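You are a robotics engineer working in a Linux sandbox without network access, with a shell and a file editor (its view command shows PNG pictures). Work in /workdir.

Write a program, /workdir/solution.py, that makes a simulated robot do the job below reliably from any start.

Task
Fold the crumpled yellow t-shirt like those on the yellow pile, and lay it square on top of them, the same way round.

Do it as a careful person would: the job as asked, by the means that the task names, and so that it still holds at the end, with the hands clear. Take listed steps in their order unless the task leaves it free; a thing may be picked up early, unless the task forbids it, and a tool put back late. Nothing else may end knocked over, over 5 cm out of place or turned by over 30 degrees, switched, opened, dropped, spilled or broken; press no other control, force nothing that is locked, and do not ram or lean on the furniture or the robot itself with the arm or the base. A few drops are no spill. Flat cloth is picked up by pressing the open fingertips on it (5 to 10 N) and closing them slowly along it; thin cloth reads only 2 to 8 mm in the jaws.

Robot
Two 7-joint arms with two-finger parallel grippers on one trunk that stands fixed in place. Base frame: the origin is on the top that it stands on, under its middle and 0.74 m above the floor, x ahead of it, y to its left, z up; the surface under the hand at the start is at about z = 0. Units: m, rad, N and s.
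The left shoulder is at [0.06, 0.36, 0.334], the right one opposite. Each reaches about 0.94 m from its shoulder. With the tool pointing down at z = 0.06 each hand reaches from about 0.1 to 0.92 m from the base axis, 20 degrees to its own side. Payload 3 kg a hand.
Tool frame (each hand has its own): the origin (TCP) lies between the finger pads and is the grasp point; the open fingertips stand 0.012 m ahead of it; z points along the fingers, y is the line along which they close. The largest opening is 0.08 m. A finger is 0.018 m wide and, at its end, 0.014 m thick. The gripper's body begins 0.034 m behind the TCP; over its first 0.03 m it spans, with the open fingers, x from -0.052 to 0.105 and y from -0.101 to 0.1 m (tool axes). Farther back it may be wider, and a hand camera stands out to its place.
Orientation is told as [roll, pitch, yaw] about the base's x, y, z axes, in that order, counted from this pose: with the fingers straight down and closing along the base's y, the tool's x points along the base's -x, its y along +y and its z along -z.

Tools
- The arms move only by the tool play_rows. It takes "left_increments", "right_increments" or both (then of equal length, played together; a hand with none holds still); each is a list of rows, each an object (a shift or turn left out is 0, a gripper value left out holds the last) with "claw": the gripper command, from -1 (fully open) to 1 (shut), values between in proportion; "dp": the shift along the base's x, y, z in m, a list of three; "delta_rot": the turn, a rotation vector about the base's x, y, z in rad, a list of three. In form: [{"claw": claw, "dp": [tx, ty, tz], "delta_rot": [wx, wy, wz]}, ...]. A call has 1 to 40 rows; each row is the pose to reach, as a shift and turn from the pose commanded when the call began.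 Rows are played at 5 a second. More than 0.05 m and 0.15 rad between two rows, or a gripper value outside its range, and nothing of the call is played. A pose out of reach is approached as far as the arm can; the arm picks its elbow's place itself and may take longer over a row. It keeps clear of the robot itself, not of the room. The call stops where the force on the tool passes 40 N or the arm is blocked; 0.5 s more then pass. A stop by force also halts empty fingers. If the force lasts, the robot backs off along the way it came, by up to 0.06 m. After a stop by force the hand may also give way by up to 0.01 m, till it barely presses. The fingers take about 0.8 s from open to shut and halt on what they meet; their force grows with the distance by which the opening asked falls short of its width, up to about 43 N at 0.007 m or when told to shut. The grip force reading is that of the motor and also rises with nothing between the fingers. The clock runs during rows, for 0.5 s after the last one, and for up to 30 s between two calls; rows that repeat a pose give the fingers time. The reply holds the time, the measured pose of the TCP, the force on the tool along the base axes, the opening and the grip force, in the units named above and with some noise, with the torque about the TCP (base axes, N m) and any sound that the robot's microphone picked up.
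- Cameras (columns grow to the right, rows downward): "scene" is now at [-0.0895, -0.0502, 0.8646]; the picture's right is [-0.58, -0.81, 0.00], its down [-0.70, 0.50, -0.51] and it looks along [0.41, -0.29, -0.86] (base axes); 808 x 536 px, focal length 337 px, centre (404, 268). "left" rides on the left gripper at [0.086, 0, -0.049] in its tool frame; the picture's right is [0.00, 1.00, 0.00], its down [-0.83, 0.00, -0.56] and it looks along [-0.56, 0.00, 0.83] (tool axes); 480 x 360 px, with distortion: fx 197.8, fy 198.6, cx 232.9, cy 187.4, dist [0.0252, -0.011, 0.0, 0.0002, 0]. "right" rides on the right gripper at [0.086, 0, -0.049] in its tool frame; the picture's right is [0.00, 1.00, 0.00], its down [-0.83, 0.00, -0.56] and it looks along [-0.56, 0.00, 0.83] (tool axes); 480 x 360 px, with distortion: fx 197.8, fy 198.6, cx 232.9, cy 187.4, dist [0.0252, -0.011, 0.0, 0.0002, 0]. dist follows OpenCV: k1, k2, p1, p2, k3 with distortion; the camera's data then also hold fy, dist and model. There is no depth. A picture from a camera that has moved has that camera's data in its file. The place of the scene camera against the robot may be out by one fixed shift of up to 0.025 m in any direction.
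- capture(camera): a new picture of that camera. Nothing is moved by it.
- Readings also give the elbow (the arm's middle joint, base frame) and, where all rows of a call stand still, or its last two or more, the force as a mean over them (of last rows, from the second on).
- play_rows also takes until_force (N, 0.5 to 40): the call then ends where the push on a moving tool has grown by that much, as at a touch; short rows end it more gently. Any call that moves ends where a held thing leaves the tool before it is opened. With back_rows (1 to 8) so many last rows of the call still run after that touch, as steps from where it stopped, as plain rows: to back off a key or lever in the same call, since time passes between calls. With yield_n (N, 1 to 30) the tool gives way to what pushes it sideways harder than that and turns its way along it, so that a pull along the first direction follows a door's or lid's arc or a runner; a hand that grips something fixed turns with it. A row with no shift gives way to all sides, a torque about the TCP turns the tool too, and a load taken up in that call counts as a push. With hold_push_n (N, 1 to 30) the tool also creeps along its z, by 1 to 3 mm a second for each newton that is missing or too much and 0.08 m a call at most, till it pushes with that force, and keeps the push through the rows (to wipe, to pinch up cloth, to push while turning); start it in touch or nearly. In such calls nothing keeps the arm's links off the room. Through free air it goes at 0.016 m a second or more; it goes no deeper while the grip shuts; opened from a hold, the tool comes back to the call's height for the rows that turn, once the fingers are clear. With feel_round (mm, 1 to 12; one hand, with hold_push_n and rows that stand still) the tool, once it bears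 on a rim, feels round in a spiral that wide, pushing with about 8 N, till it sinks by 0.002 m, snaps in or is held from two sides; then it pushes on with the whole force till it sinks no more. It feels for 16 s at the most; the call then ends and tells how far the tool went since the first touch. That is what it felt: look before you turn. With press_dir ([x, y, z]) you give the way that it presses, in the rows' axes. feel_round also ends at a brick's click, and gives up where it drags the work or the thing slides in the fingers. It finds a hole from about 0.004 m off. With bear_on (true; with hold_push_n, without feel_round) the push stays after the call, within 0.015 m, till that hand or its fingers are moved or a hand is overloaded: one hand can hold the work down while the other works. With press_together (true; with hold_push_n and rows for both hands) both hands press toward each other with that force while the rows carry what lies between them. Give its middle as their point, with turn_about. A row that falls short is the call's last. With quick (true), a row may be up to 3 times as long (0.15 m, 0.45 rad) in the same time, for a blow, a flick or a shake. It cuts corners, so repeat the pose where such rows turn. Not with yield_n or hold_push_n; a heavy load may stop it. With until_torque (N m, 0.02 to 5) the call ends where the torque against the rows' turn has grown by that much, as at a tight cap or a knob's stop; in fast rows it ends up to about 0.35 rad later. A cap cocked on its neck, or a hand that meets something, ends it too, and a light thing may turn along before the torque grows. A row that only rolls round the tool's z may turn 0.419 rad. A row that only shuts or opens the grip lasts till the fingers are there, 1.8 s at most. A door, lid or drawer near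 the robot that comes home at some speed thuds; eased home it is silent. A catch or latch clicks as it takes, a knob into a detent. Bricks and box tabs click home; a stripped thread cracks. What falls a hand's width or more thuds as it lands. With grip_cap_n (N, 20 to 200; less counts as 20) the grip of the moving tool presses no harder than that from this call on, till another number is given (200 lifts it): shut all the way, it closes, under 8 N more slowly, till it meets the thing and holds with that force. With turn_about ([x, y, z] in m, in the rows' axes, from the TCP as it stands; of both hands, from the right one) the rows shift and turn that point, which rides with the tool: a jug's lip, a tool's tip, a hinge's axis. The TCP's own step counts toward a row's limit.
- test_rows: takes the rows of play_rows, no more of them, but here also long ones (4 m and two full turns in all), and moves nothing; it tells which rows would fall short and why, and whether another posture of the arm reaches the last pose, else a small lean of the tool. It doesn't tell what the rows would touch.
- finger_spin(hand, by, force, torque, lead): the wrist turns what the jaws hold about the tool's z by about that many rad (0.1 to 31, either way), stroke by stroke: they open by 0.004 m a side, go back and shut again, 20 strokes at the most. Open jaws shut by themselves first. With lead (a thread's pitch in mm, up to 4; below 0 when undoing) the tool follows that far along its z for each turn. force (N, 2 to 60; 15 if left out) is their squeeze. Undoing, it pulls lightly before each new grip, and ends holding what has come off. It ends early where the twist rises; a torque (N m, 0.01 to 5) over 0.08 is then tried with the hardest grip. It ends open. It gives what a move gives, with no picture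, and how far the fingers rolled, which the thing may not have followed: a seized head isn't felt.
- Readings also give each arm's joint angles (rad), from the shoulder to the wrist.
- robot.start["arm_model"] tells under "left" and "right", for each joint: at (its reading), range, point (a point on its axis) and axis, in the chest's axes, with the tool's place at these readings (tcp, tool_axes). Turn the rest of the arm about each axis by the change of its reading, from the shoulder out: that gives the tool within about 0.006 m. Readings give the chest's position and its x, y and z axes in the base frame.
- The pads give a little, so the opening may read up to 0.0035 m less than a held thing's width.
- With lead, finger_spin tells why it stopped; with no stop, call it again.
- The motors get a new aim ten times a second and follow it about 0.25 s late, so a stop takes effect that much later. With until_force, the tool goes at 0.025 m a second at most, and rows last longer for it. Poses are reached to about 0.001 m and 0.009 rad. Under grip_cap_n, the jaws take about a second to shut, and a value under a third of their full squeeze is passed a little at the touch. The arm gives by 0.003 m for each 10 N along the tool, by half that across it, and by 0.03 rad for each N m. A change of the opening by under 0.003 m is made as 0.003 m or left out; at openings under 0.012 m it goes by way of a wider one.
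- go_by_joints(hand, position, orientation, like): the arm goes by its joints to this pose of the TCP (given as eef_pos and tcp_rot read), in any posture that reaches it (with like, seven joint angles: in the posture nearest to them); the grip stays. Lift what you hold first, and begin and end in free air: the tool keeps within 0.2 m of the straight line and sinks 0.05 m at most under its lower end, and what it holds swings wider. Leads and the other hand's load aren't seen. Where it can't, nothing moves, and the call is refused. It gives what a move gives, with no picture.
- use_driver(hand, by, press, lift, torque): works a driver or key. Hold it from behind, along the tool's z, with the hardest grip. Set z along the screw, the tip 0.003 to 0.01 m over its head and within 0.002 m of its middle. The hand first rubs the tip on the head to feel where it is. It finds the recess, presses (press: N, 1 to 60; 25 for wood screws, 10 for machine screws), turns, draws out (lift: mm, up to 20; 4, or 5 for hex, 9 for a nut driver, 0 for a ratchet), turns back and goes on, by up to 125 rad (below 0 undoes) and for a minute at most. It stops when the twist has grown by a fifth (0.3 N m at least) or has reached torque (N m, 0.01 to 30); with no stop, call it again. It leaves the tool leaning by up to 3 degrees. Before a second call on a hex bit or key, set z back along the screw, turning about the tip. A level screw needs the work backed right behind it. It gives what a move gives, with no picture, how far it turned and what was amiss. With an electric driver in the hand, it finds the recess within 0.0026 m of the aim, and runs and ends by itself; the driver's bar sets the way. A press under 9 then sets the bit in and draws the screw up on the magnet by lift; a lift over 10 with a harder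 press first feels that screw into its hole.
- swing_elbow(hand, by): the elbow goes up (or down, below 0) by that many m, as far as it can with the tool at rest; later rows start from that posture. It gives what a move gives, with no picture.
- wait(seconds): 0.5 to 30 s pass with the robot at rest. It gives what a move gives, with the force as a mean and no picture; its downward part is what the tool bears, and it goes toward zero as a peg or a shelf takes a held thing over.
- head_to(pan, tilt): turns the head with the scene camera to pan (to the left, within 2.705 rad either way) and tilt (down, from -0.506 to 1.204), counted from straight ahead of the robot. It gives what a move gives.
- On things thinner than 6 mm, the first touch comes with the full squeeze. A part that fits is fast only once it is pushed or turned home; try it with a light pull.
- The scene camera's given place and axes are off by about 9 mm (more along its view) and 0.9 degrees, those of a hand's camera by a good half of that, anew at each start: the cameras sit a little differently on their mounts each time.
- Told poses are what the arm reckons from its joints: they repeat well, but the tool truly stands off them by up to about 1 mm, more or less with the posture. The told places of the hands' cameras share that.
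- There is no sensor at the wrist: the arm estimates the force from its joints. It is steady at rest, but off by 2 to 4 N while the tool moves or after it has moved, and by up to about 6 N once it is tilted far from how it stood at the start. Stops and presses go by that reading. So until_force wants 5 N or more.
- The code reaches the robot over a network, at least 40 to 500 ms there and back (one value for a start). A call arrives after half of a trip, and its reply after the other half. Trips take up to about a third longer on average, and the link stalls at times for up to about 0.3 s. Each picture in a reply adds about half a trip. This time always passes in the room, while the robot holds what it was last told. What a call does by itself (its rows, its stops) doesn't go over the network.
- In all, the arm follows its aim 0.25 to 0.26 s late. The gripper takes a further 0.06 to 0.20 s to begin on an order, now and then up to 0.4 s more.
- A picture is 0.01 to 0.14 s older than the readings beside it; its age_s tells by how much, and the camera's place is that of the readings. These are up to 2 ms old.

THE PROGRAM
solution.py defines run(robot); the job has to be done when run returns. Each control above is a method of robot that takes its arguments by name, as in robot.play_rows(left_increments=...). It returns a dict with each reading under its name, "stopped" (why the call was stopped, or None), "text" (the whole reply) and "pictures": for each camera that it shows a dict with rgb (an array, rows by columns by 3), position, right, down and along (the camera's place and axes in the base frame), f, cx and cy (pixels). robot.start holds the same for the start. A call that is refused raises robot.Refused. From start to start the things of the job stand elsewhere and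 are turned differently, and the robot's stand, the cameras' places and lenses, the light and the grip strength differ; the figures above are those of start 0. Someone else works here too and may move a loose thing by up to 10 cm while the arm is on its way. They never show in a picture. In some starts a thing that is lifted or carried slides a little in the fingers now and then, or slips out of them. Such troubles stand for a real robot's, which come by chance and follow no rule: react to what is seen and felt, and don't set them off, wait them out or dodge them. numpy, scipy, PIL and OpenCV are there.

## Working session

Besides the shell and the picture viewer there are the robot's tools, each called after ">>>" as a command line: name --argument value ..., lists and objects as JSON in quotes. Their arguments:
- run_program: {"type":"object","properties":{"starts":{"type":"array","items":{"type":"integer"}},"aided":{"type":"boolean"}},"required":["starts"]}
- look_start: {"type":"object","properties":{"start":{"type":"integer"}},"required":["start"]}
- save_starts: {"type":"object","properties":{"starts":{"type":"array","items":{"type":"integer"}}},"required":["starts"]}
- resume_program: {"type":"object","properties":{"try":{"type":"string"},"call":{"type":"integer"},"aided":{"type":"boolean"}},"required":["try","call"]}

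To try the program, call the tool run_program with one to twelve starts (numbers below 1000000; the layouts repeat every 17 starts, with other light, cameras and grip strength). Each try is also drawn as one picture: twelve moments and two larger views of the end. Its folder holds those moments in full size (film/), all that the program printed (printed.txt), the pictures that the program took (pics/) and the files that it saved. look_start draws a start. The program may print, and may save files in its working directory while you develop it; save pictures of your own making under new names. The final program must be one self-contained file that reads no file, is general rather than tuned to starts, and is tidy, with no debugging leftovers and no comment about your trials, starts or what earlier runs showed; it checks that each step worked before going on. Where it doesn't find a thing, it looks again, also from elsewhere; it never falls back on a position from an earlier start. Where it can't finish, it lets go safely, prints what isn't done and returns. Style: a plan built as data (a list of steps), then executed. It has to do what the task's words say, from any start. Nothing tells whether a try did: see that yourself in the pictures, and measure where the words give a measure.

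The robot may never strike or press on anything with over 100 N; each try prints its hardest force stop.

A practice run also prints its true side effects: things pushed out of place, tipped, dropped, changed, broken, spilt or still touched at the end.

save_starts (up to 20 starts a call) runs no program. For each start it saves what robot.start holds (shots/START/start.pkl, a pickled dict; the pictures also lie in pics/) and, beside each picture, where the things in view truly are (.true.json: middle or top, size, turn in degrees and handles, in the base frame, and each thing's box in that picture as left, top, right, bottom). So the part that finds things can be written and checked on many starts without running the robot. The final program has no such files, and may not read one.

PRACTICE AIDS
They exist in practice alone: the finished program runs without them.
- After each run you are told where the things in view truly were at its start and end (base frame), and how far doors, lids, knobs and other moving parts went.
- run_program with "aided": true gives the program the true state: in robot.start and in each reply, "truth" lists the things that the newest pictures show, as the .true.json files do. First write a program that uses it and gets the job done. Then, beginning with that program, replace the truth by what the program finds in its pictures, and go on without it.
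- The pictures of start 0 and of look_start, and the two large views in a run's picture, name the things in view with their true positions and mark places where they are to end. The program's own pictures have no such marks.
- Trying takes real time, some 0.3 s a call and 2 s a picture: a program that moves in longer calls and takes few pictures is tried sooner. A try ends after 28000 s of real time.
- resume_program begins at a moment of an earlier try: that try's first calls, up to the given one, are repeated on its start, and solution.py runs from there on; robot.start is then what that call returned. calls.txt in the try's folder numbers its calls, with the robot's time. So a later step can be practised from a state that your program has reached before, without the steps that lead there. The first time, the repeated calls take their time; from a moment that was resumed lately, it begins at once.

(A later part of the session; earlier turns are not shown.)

View /workdir/pics/o.png

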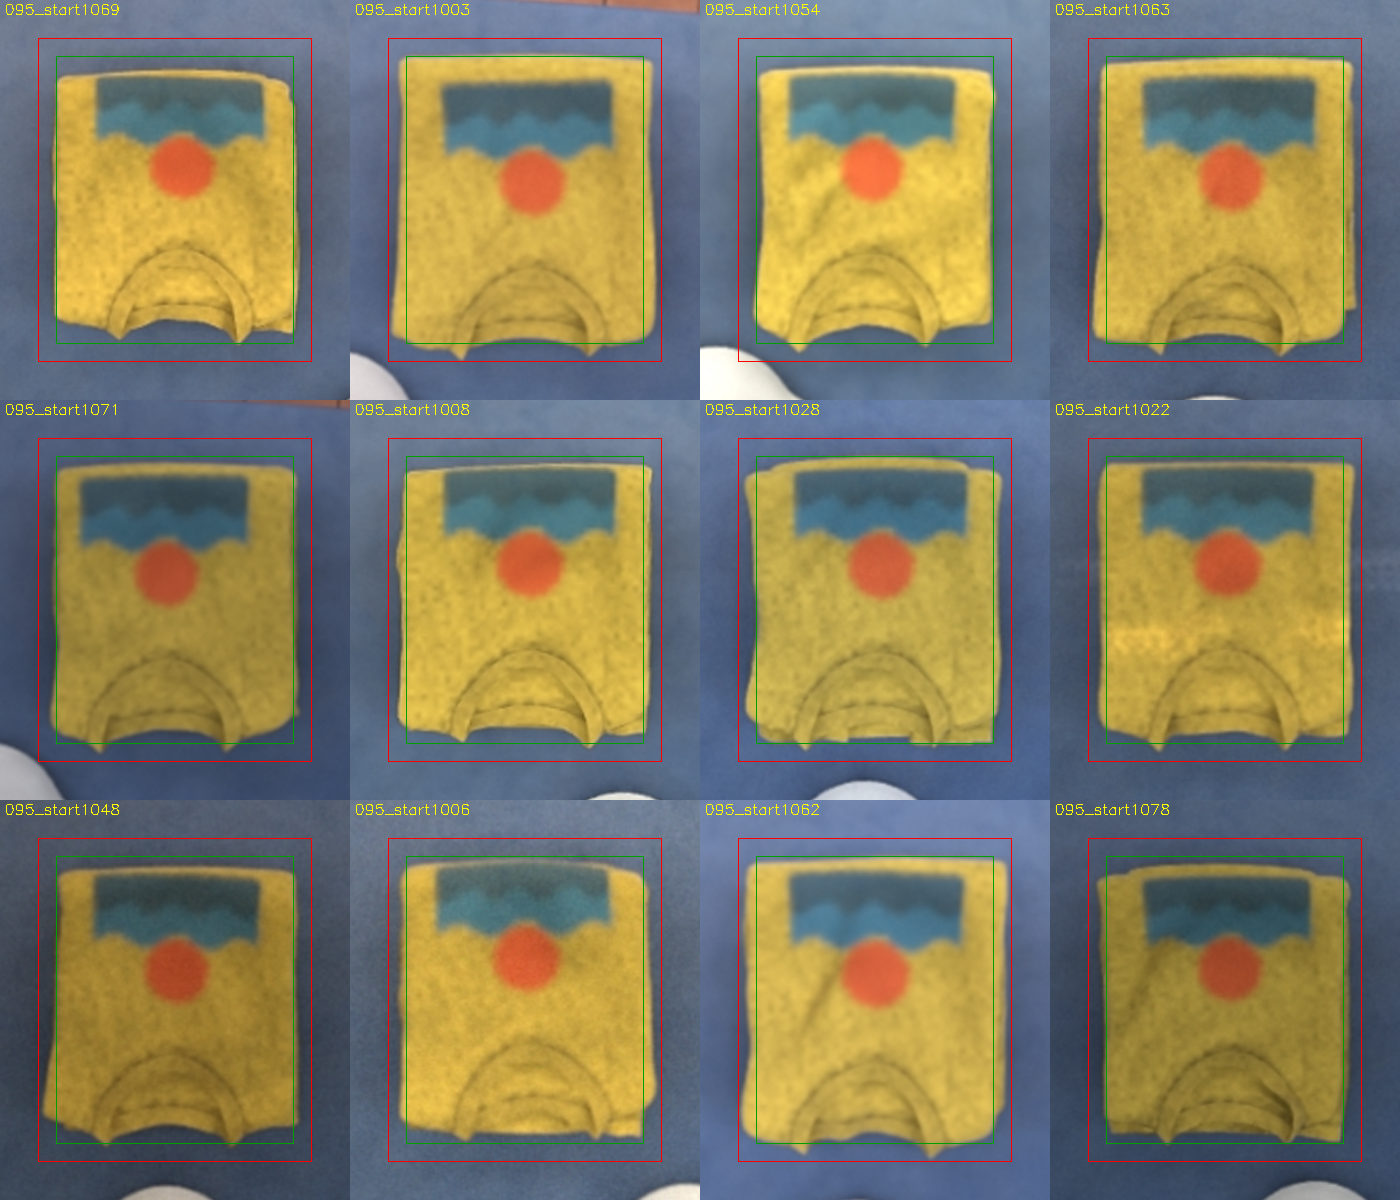

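```bash
cd /workdir && python3 - <<'EOF'
import cv2,numpy as np
out=[]
for r in ('1078','1062','1054','1069'):
    im=cv2.imread(sorted(__import__('glob').glob(f'runs/095_start{r}/film/*.png'))[-1]); h,w=im.shape[:2]
    b,g,rr=[im[...,i].astype(int) for i in range(3)]; m=((rr>b+70)&(g>b+55)&(g>0.72*rr)).astype(np.uint8)
    n,l,st,c=cv2.connectedComponentsWithStats(m); k=1+st[1:,4].argmax(); x,y=c[k].astype(int)
    out.append(cv2.putText(cv2.resize(im[y-60:y+60,x-60:x+60],(360,360),interpolation=cv2.INTER_CUBIC),r,(4,16),0,.6,(0,255,255)))
cv2.imwrite('pics/side.png',np.hstack(out))
EOF
```

```text
(no output)
```

View /workdir/pics/side.png

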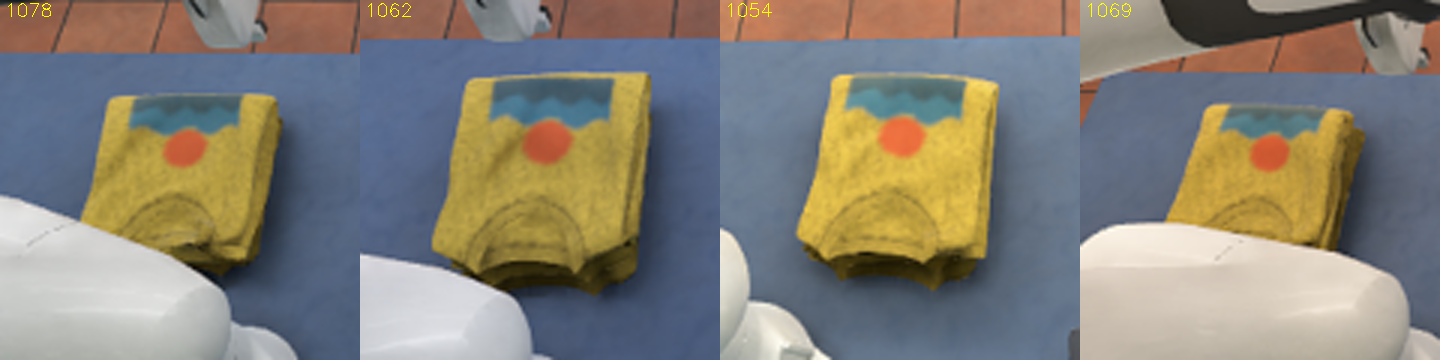

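>>> run_program --starts '[87,86,89,91,78,63,81,82,101,79,77,76]'

```text
start 87: the program ran to its end; ended at 1273 s after 525 calls; force stops 6, the hardest at 40 N; side effects: none; picture: runs/096_start87/film.png
truly, at the start (base frame, m): yellow t-shirt middle [0.286, 0.191, 0.026], its own corners (two of the hem, then the upper outer ends) [[0.269, 0.198, 0.001], [0.299, 0.139, 0.001], [0.318, 0.101, 0.005], [0.225, 0.268, 0.001]], the middle of its top edge [0.279, 0.076, 0.001], 24% lying open; folded yellow t-shirt middle [0.305, 0.605, 0.031], turned 91.0 degrees; folded yellow t-shirt middle [0.295, 0.601, 0.01], turned 89.0 degrees
truly, at the end (base frame, m): yellow t-shirt middle [0.317, 0.613, 0.054], its own corners (two of the hem, then the upper outer ends) [[0.214, 0.578, 0.05], [0.21, 0.656, 0.056], [0.306, 0.558, 0.057], [0.298, 0.66, 0.064]], the middle of its top edge [0.211, 0.624, 0.049], 28% lying open; folded yellow t-shirt middle [0.308, 0.611, 0.031], turned 90.0 degrees; folded yellow t-shirt middle [0.298, 0.608, 0.01], turned 87.0 degrees
Couldn't fold in the first side: the first fold doesn't come out straight
Couldn't check the pile: the shirt doesn't lie square on the pile
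Couldn't check the pile: the shirt doesn't lie square on the pile
Couldn't fold in the first side: the shirt doesn't lie flat
Couldn't open the shirt out: the fingers missed the cloth
The shirt lies folded on the pile.

start 86: the program ran to its end; ended at 1422 s after 603 calls; force stops 7, the hardest at 40 N; side effects: none; picture: runs/096_start86/film.png
truly, at the start (base frame, m): yellow t-shirt middle [0.228, -0.074, 0.026], its own corners (two of the hem, then the upper outer ends) [[0.211, -0.066, 0.001], [0.237, -0.127, 0.001], [0.255, -0.165, 0.005], [0.172, 0.007, 0.001]], the middle of its top edge [0.214, -0.188, 0.001], 24% lying open
truly, at the end (base frame, m): yellow t-shirt middle [0.309, 0.351, 0.052], its own corners (two of the hem, then the upper outer ends) [[0.196, 0.318, 0.053], [0.196, 0.395, 0.051], [0.3, 0.301, 0.052], [0.289, 0.394, 0.056]], the middle of its top edge [0.209, 0.356, 0.05], 28% lying open; folded yellow t-shirt middle [0.306, 0.354, 0.031], turned 91.0 degrees; folded yellow t-shirt middle [0.296, 0.35, 0.01], turned 89.0 degrees
Couldn't fold in the first side: the first fold doesn't come out straight
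Couldn't check the pile: the fold stops short of the pile's edge
Couldn't check the pile: the shirt doesn't lie square on the pile
Couldn't open the shirt out: the shoulders don't come free
Couldn't fold in the first side: an edge of the shirt isn't where it should be
Couldn't check the pile: the fold stops short of the pile's edge
Couldn't check the pile: the fold stops short of the pile's edge
Couldn't open the shirt out: the shoulders don't come free
The shirt lies folded on the pile.

start 89: the program ran to its end; ended at 330 s after 129 calls; force stops 1, the hardest at 40 N; side effects: none; picture: runs/096_start89/film.png
truly, at the start (base frame, m): yellow t-shirt middle [0.218, -0.042, 0.026], its own corners (two of the hem, then the upper outer ends) [[0.199, -0.044, 0.001], [0.254, -0.082, 0.001], [0.289, -0.105, 0.005], [0.127, -0.004, 0.001]], the middle of its top edge [0.267, -0.147, 0.001], 24% lying open; folded yellow t-shirt middle [0.305, 0.355, 0.031], turned 91.0 degrees; folded yellow t-shirt middle [0.295, 0.351, 0.01], turned 89.0 degrees
truly, at the end (base frame, m): yellow t-shirt middle [0.318, 0.358, 0.052], its own corners (two of the hem, then the upper outer ends) [[0.214, 0.309, 0.052], [0.208, 0.382, 0.052], [0.279, 0.315, 0.05], [0.302, 0.409, 0.055]], the middle of its top edge [0.212, 0.365, 0.051], 29% lying open; folded yellow t-shirt middle [0.307, 0.357, 0.031], turned 91.0 degrees; folded yellow t-shirt middle [0.297, 0.353, 0.01], turned 89.0 degrees
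Couldn't check the pile: the shirt doesn't lie square on the pile
The shirt lies folded on the pile.

start 91: the program ran to its end; ended at 319 s after 122 calls; force stops 2, the hardest at 40 N; side effects: none; picture: runs/096_start91/film.png
truly, at the start (base frame, m): yellow t-shirt middle [0.211, 0.086, 0.026], its own corners (two of the hem, then the upper outer ends) [[0.192, 0.09, 0.001], [0.234, 0.038, 0.001], [0.261, 0.005, 0.005], [0.135, 0.15, 0.001]], the middle of its top edge [0.227, -0.028, 0.001], 24% lying open; folded yellow t-shirt middle [0.305, 0.505, 0.031], turned 91.0 degrees; folded yellow t-shirt middle [0.295, 0.501, 0.01], turned 89.0 degrees
truly, at the end (base frame, m): yellow t-shirt middle [0.32, 0.509, 0.052], its own corners (two of the hem, then the upper outer ends) [[0.223, 0.458, 0.053], [0.22, 0.522, 0.052], [0.289, 0.453, 0.052], [0.295, 0.559, 0.056]], the middle of its top edge [0.206, 0.511, 0.052], 28% lying open; folded yellow t-shirt middle [0.305, 0.505, 0.031], turned 91.0 degrees; folded yellow t-shirt middle [0.295, 0.501, 0.01], turned 89.0 degrees
The shirt lies folded on the pile.

start 78: the program ran to its end; ended at 286 s after 118 calls; force stops 3, the hardest at 40 N; side effects: none; picture: runs/096_start78/film.png
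truly, at the start (base frame, m): yellow t-shirt middle [0.274, -0.002, 0.026], its own corners (two of the hem, then the upper outer ends) [[0.257, 0.004, 0.001], [0.291, -0.053, 0.001], [0.314, -0.088, 0.005], [0.207, 0.07, 0.001]], the middle of its top edge [0.277, -0.117, 0.001], 24% lying open; folded yellow t-shirt middle [0.305, 0.355, 0.031], turned 91.0 degrees; folded yellow t-shirt middle [0.295, 0.351, 0.01], turned 89.0 degrees
truly, at the end (base frame, m): yellow t-shirt middle [0.306, 0.354, 0.053], its own corners (two of the hem, then the upper outer ends) [[0.192, 0.323, 0.048], [0.196, 0.378, 0.061], [0.272, 0.312, 0.049], [0.295, 0.402, 0.056]], the middle of its top edge [0.208, 0.358, 0.053], 27% lying open; folded yellow t-shirt middle [0.305, 0.355, 0.031], turned 91.0 degrees; folded yellow t-shirt middle [0.295, 0.351, 0.01], turned 89.0 degrees
The shirt lies folded on the pile.

start 63: the program ran to its end; ended at 704 s after 280 calls; force stops 4, the hardest at 40 N; side effects: none; picture: runs/096_start63/film.png
truly, at the start (base frame, m): yellow t-shirt middle [0.231, 0.118, 0.026], its own corners (two of the hem, then the upper outer ends) [[0.215, 0.128, 0.001], [0.237, 0.065, 0.001], [0.252, 0.026, 0.005], [0.18, 0.203, 0.001]], the middle of its top edge [0.21, 0.005, 0.001], 24% lying open; folded yellow t-shirt middle [0.305, 0.455, 0.031], turned 91.0 degrees; folded yellow t-shirt middle [0.295, 0.451, 0.01], turned 89.0 degrees
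truly, at the end (base frame, m): yellow t-shirt middle [0.319, 0.452, 0.052], its own corners (two of the hem, then the upper outer ends) [[0.213, 0.41, 0.048], [0.208, 0.508, 0.049], [0.301, 0.411, 0.048], [0.295, 0.497, 0.057]], the middle of its top edge [0.211, 0.463, 0.046], 28% lying open; folded yellow t-shirt middle [0.305, 0.455, 0.031], turned 91.0 degrees; folded yellow t-shirt middle [0.295, 0.451, 0.01], turned 89.0 degrees
Couldn't check the pile: the shirt doesn't lie square on the pile
Couldn't check the pile: the shirt doesn't lie square on the pile
The shirt lies folded on the pile.

start 81: the program ran to its end; ended at 450 s after 192 calls; force stops 2, the hardest at 40 N; side effects: none; picture: runs/096_start81/film.png
truly, at the start (base frame, m): yellow t-shirt middle [0.19, 0.012, 0.026], its own corners (two of the hem, then the upper outer ends) [[0.173, 0.02, 0.001], [0.202, -0.041, 0.001], [0.22, -0.078, 0.005], [0.131, 0.091, 0.001]], the middle of its top edge [0.18, -0.103, 0.001], 24% lying open; folded yellow t-shirt middle [0.305, 0.355, 0.031], turned 91.0 degrees; folded yellow t-shirt middle [0.295, 0.351, 0.01], turned 89.0 degrees
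truly, at the end (base frame, m): yellow t-shirt middle [0.31, 0.349, 0.052], its own corners (two of the hem, then the upper outer ends) [[0.199, 0.307, 0.05], [0.196, 0.395, 0.052], [0.294, 0.314, 0.048], [0.3, 0.385, 0.057]], the middle of its top edge [0.21, 0.348, 0.048], 29% lying open; folded yellow t-shirt middle [0.305, 0.354, 0.031], turned 91.0 degrees; folded yellow t-shirt middle [0.295, 0.351, 0.01], turned 89.0 degrees
Couldn't fold in the first side: stopped in row 4 (left hand): the held thing left the tool; the commanded pose is now the measured one
The shirt lies folded on the pile.

start 82: the program ran to its end; ended at 305 s after 119 calls; force stops 1, the hardest at 40 N; side effects: none; picture: runs/096_start82/film.png
truly, at the start (base frame, m): yellow t-shirt middle [0.222, 0.037, 0.026], its own corners (two of the hem, then the upper outer ends) [[0.204, 0.042, 0.001], [0.241, -0.013, 0.001], [0.264, -0.048, 0.005], [0.152, 0.107, 0.001]], the middle of its top edge [0.228, -0.078, 0.001], 24% lying open; folded yellow t-shirt middle [0.305, 0.455, 0.031], turned 91.0 degrees; folded yellow t-shirt middle [0.295, 0.451, 0.01], turned 89.0 degrees
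truly, at the end (base frame, m): yellow t-shirt middle [0.312, 0.451, 0.053], its own corners (two of the hem, then the upper outer ends) [[0.199, 0.416, 0.049], [0.209, 0.484, 0.055], [0.298, 0.394, 0.051], [0.295, 0.499, 0.056]], the middle of its top edge [0.21, 0.463, 0.048], 27% lying open; folded yellow t-shirt middle [0.305, 0.455, 0.031], turned 91.0 degrees; folded yellow t-shirt middle [0.295, 0.451, 0.01], turned 89.0 degrees
The shirt lies folded on the pile.

start 101: the program ran to its end; ended at 328 s after 132 calls; force stops 1, the hardest at 40 N; side effects: none; picture: runs/096_start101/film.png
truly, at the start (base frame, m): yellow t-shirt middle [0.262, 0.241, 0.026], its own corners (two of the hem, then the upper outer ends) [[0.245, 0.25, 0.001], [0.271, 0.188, 0.001], [0.288, 0.15, 0.005], [0.207, 0.323, 0.001]], the middle of its top edge [0.247, 0.127, 0.001], 24% lying open; folded yellow t-shirt middle [0.305, 0.655, 0.031], turned 91.0 degrees; folded yellow t-shirt middle [0.295, 0.651, 0.01], turned 89.0 degrees
truly, at the end (base frame, m): yellow t-shirt middle [0.317, 0.663, 0.052], its own corners (two of the hem, then the upper outer ends) [[0.207, 0.604, 0.058], [0.203, 0.693, 0.054], [0.304, 0.606, 0.052], [0.302, 0.708, 0.055]], the middle of its top edge [0.214, 0.671, 0.048], 29% lying open; folded yellow t-shirt middle [0.31, 0.661, 0.031], turned 91.0 degrees; folded yellow t-shirt middle [0.3, 0.657, 0.01], turned 87.0 degrees
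The shirt lies folded on the pile.

start 79: the program ran to its end; ended at 283 s after 118 calls; force stops 1, the hardest at 40 N; side effects: none; picture: runs/096_start79/film.png
truly, at the start (base frame, m): yellow t-shirt middle [0.234, -0.103, 0.026], its own corners (two of the hem, then the upper outer ends) [[0.216, -0.1, 0.001], [0.259, -0.151, 0.001], [0.286, -0.183, 0.005], [0.157, -0.042, 0.001]], the middle of its top edge [0.254, -0.216, 0.001], 24% lying open
truly, at the end (base frame, m): yellow t-shirt middle [0.307, 0.353, 0.053], its own corners (two of the hem, then the upper outer ends) [[0.192, 0.302, 0.057], [0.197, 0.381, 0.051], [0.286, 0.293, 0.052], [0.296, 0.402, 0.055]], the middle of its top edge [0.206, 0.355, 0.058], 27% lying open; folded yellow t-shirt middle [0.305, 0.355, 0.031], turned 91.0 degrees; folded yellow t-shirt middle [0.295, 0.351, 0.01], turned 88.0 degrees
The shirt lies folded on the pile.

start 77: the program ran to its end; ended at 296 s after 118 calls; force stops 1, the hardest at 40 N; side effects: none; picture: runs/096_start77/film.png
truly, at the start (base frame, m): yellow t-shirt middle [0.285, -0.027, 0.026], its own corners (two of the hem, then the upper outer ends) [[0.267, -0.025, 0.001], [0.313, -0.073, 0.001], [0.342, -0.103, 0.005], [0.204, 0.03, 0.001]], the middle of its top edge [0.312, -0.139, 0.001], 24% lying open; folded yellow t-shirt middle [0.305, 0.355, 0.031], turned 91.0 degrees; folded yellow t-shirt middle [0.295, 0.351, 0.01], turned 89.0 degrees
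truly, at the end (base frame, m): yellow t-shirt middle [0.315, 0.351, 0.053], its own corners (two of the hem, then the upper outer ends) [[0.208, 0.312, 0.048], [0.2, 0.379, 0.05], [0.285, 0.308, 0.051], [0.293, 0.401, 0.065]], the middle of its top edge [0.211, 0.352, 0.049], 28% lying open; folded yellow t-shirt middle [0.305, 0.354, 0.031], turned 91.0 degrees; folded yellow t-shirt middle [0.295, 0.35, 0.01], turned 89.0 degrees
The shirt lies folded on the pile.

start 76: the program ran to its end; ended at 270 s after 120 calls; force stops 0; side effects: none; picture: runs/096_start76/film.png
truly, at the start (base frame, m): yellow t-shirt middle [0.208, -0.048, 0.026], its own corners (two of the hem, then the upper outer ends) [[0.193, -0.036, 0.001], [0.206, -0.102, 0.001], [0.214, -0.143, 0.005], [0.17, 0.043, 0.001]], the middle of its top edge [0.17, -0.157, 0.001], 24% lying open; folded yellow t-shirt middle [0.305, 0.355, 0.031], turned 91.0 degrees; folded yellow t-shirt middle [0.295, 0.351, 0.01], turned 89.0 degrees
truly, at the end (base frame, m): yellow t-shirt middle [0.315, 0.352, 0.054], its own corners (two of the hem, then the upper outer ends) [[0.218, 0.315, 0.049], [0.2, 0.391, 0.052], [0.299, 0.301, 0.052], [0.29, 0.391, 0.057]], the middle of its top edge [0.205, 0.359, 0.048], 28% lying open; folded yellow t-shirt middle [0.305, 0.355, 0.031], turned 91.0 degrees; folded yellow t-shirt middle [0.295, 0.351, 0.01], turned 89.0 degrees
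The shirt lies folded on the pile.
```

```bash
cd /workdir && python3 tools/t_last.py 096_start87 096_start86 096_start89 096_start91 096_start78 096_start63 096_start81 096_start82 096_start101 096_start79 096_start77 096_start76; cmp solution.py runs/096_start76/solution.py && cmp solution.py runs/095_start1069/solution.py && echo same; grep -c "open(\|pickle\|truth\|imwrite" solution.py; for d in runs/095_* runs/096_*; do grep -q "Couldn't" $d/printed.txt && echo -n "$(basename $d) "; done; echo; rm -rf old/src_final3; cp -r src old/src_final3; cp solution.py old/solution_final3.py
```

```text
096_start87 554_left.png extent 0.223 x 0.201 own 0.209 x 0.193 stray 0.004 out 0.009 [0.307 0.615] 1.4
096_start86 632_left.png extent 0.231 x 0.203 own 0.220 x 0.196 stray 0.005 out 0.007 [0.309 0.347] 1.2
096_start89 154_left.png extent 0.223 x 0.211 own 0.211 x 0.198 stray 0.010 out 0.012 [0.307 0.359] 1.7
096_start91 140_left.png extent 0.237 x 0.207 own 0.225 x 0.200 stray 0.004 out 0.011 [0.304 0.508] 4.8
096_start78 138_left.png extent 0.228 x 0.193 own 0.224 x 0.186 stray 0.005 out 0.005 [0.3   0.354] 1.3
096_start63 309_left.png extent 0.224 x 0.206 own 0.211 x 0.201 stray 0.003 out 0.011 [0.319 0.453] 0.4
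096_start81 218_left.png extent 0.224 x 0.200 own 0.213 x 0.196 stray 0.003 out 0.011 [0.298 0.349] 2.0
096_start82 137_left.png extent 0.219 x 0.192 own 0.209 x 0.189 stray 0.002 out 0.004 [0.309 0.452] 0.6
096_start101 151_left.png extent 0.211 x 0.198 own 0.206 x 0.194 stray 0.002 out 0.012 [0.316 0.668] 1.6
096_start79 137_left.png extent 0.232 x 0.201 own 0.223 x 0.197 stray 0.007 out 0.009 [0.307 0.356] 1.5
096_start77 138_left.png extent 0.217 x 0.199 own 0.206 x 0.192 stray 0.006 out 0.009 [0.308 0.352] 3.6
096_start76 139_left.png extent 0.226 x 0.201 own 0.213 x 0.193 stray 0.006 out 0.008 [0.303 0.354] 4.1
same
0
095_start1022 095_start1028 095_start1054 095_start1071 096_start63 096_start81 096_start86 096_start87 096_start89 
```

View /workdir/pics/o.png

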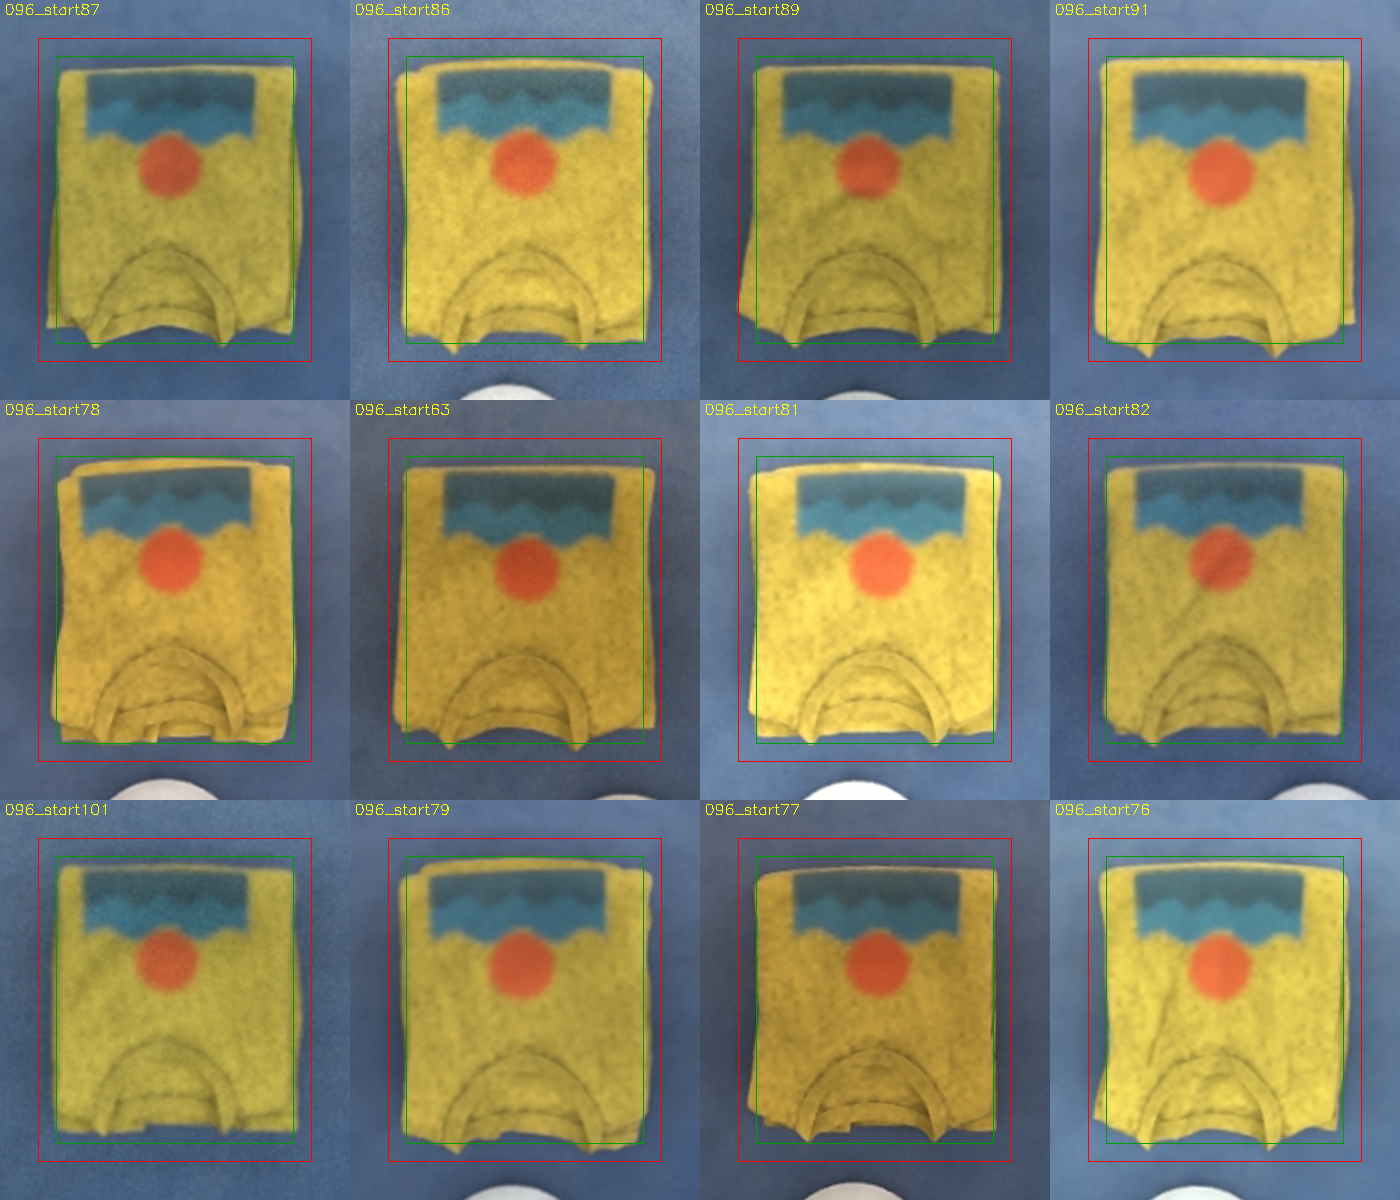

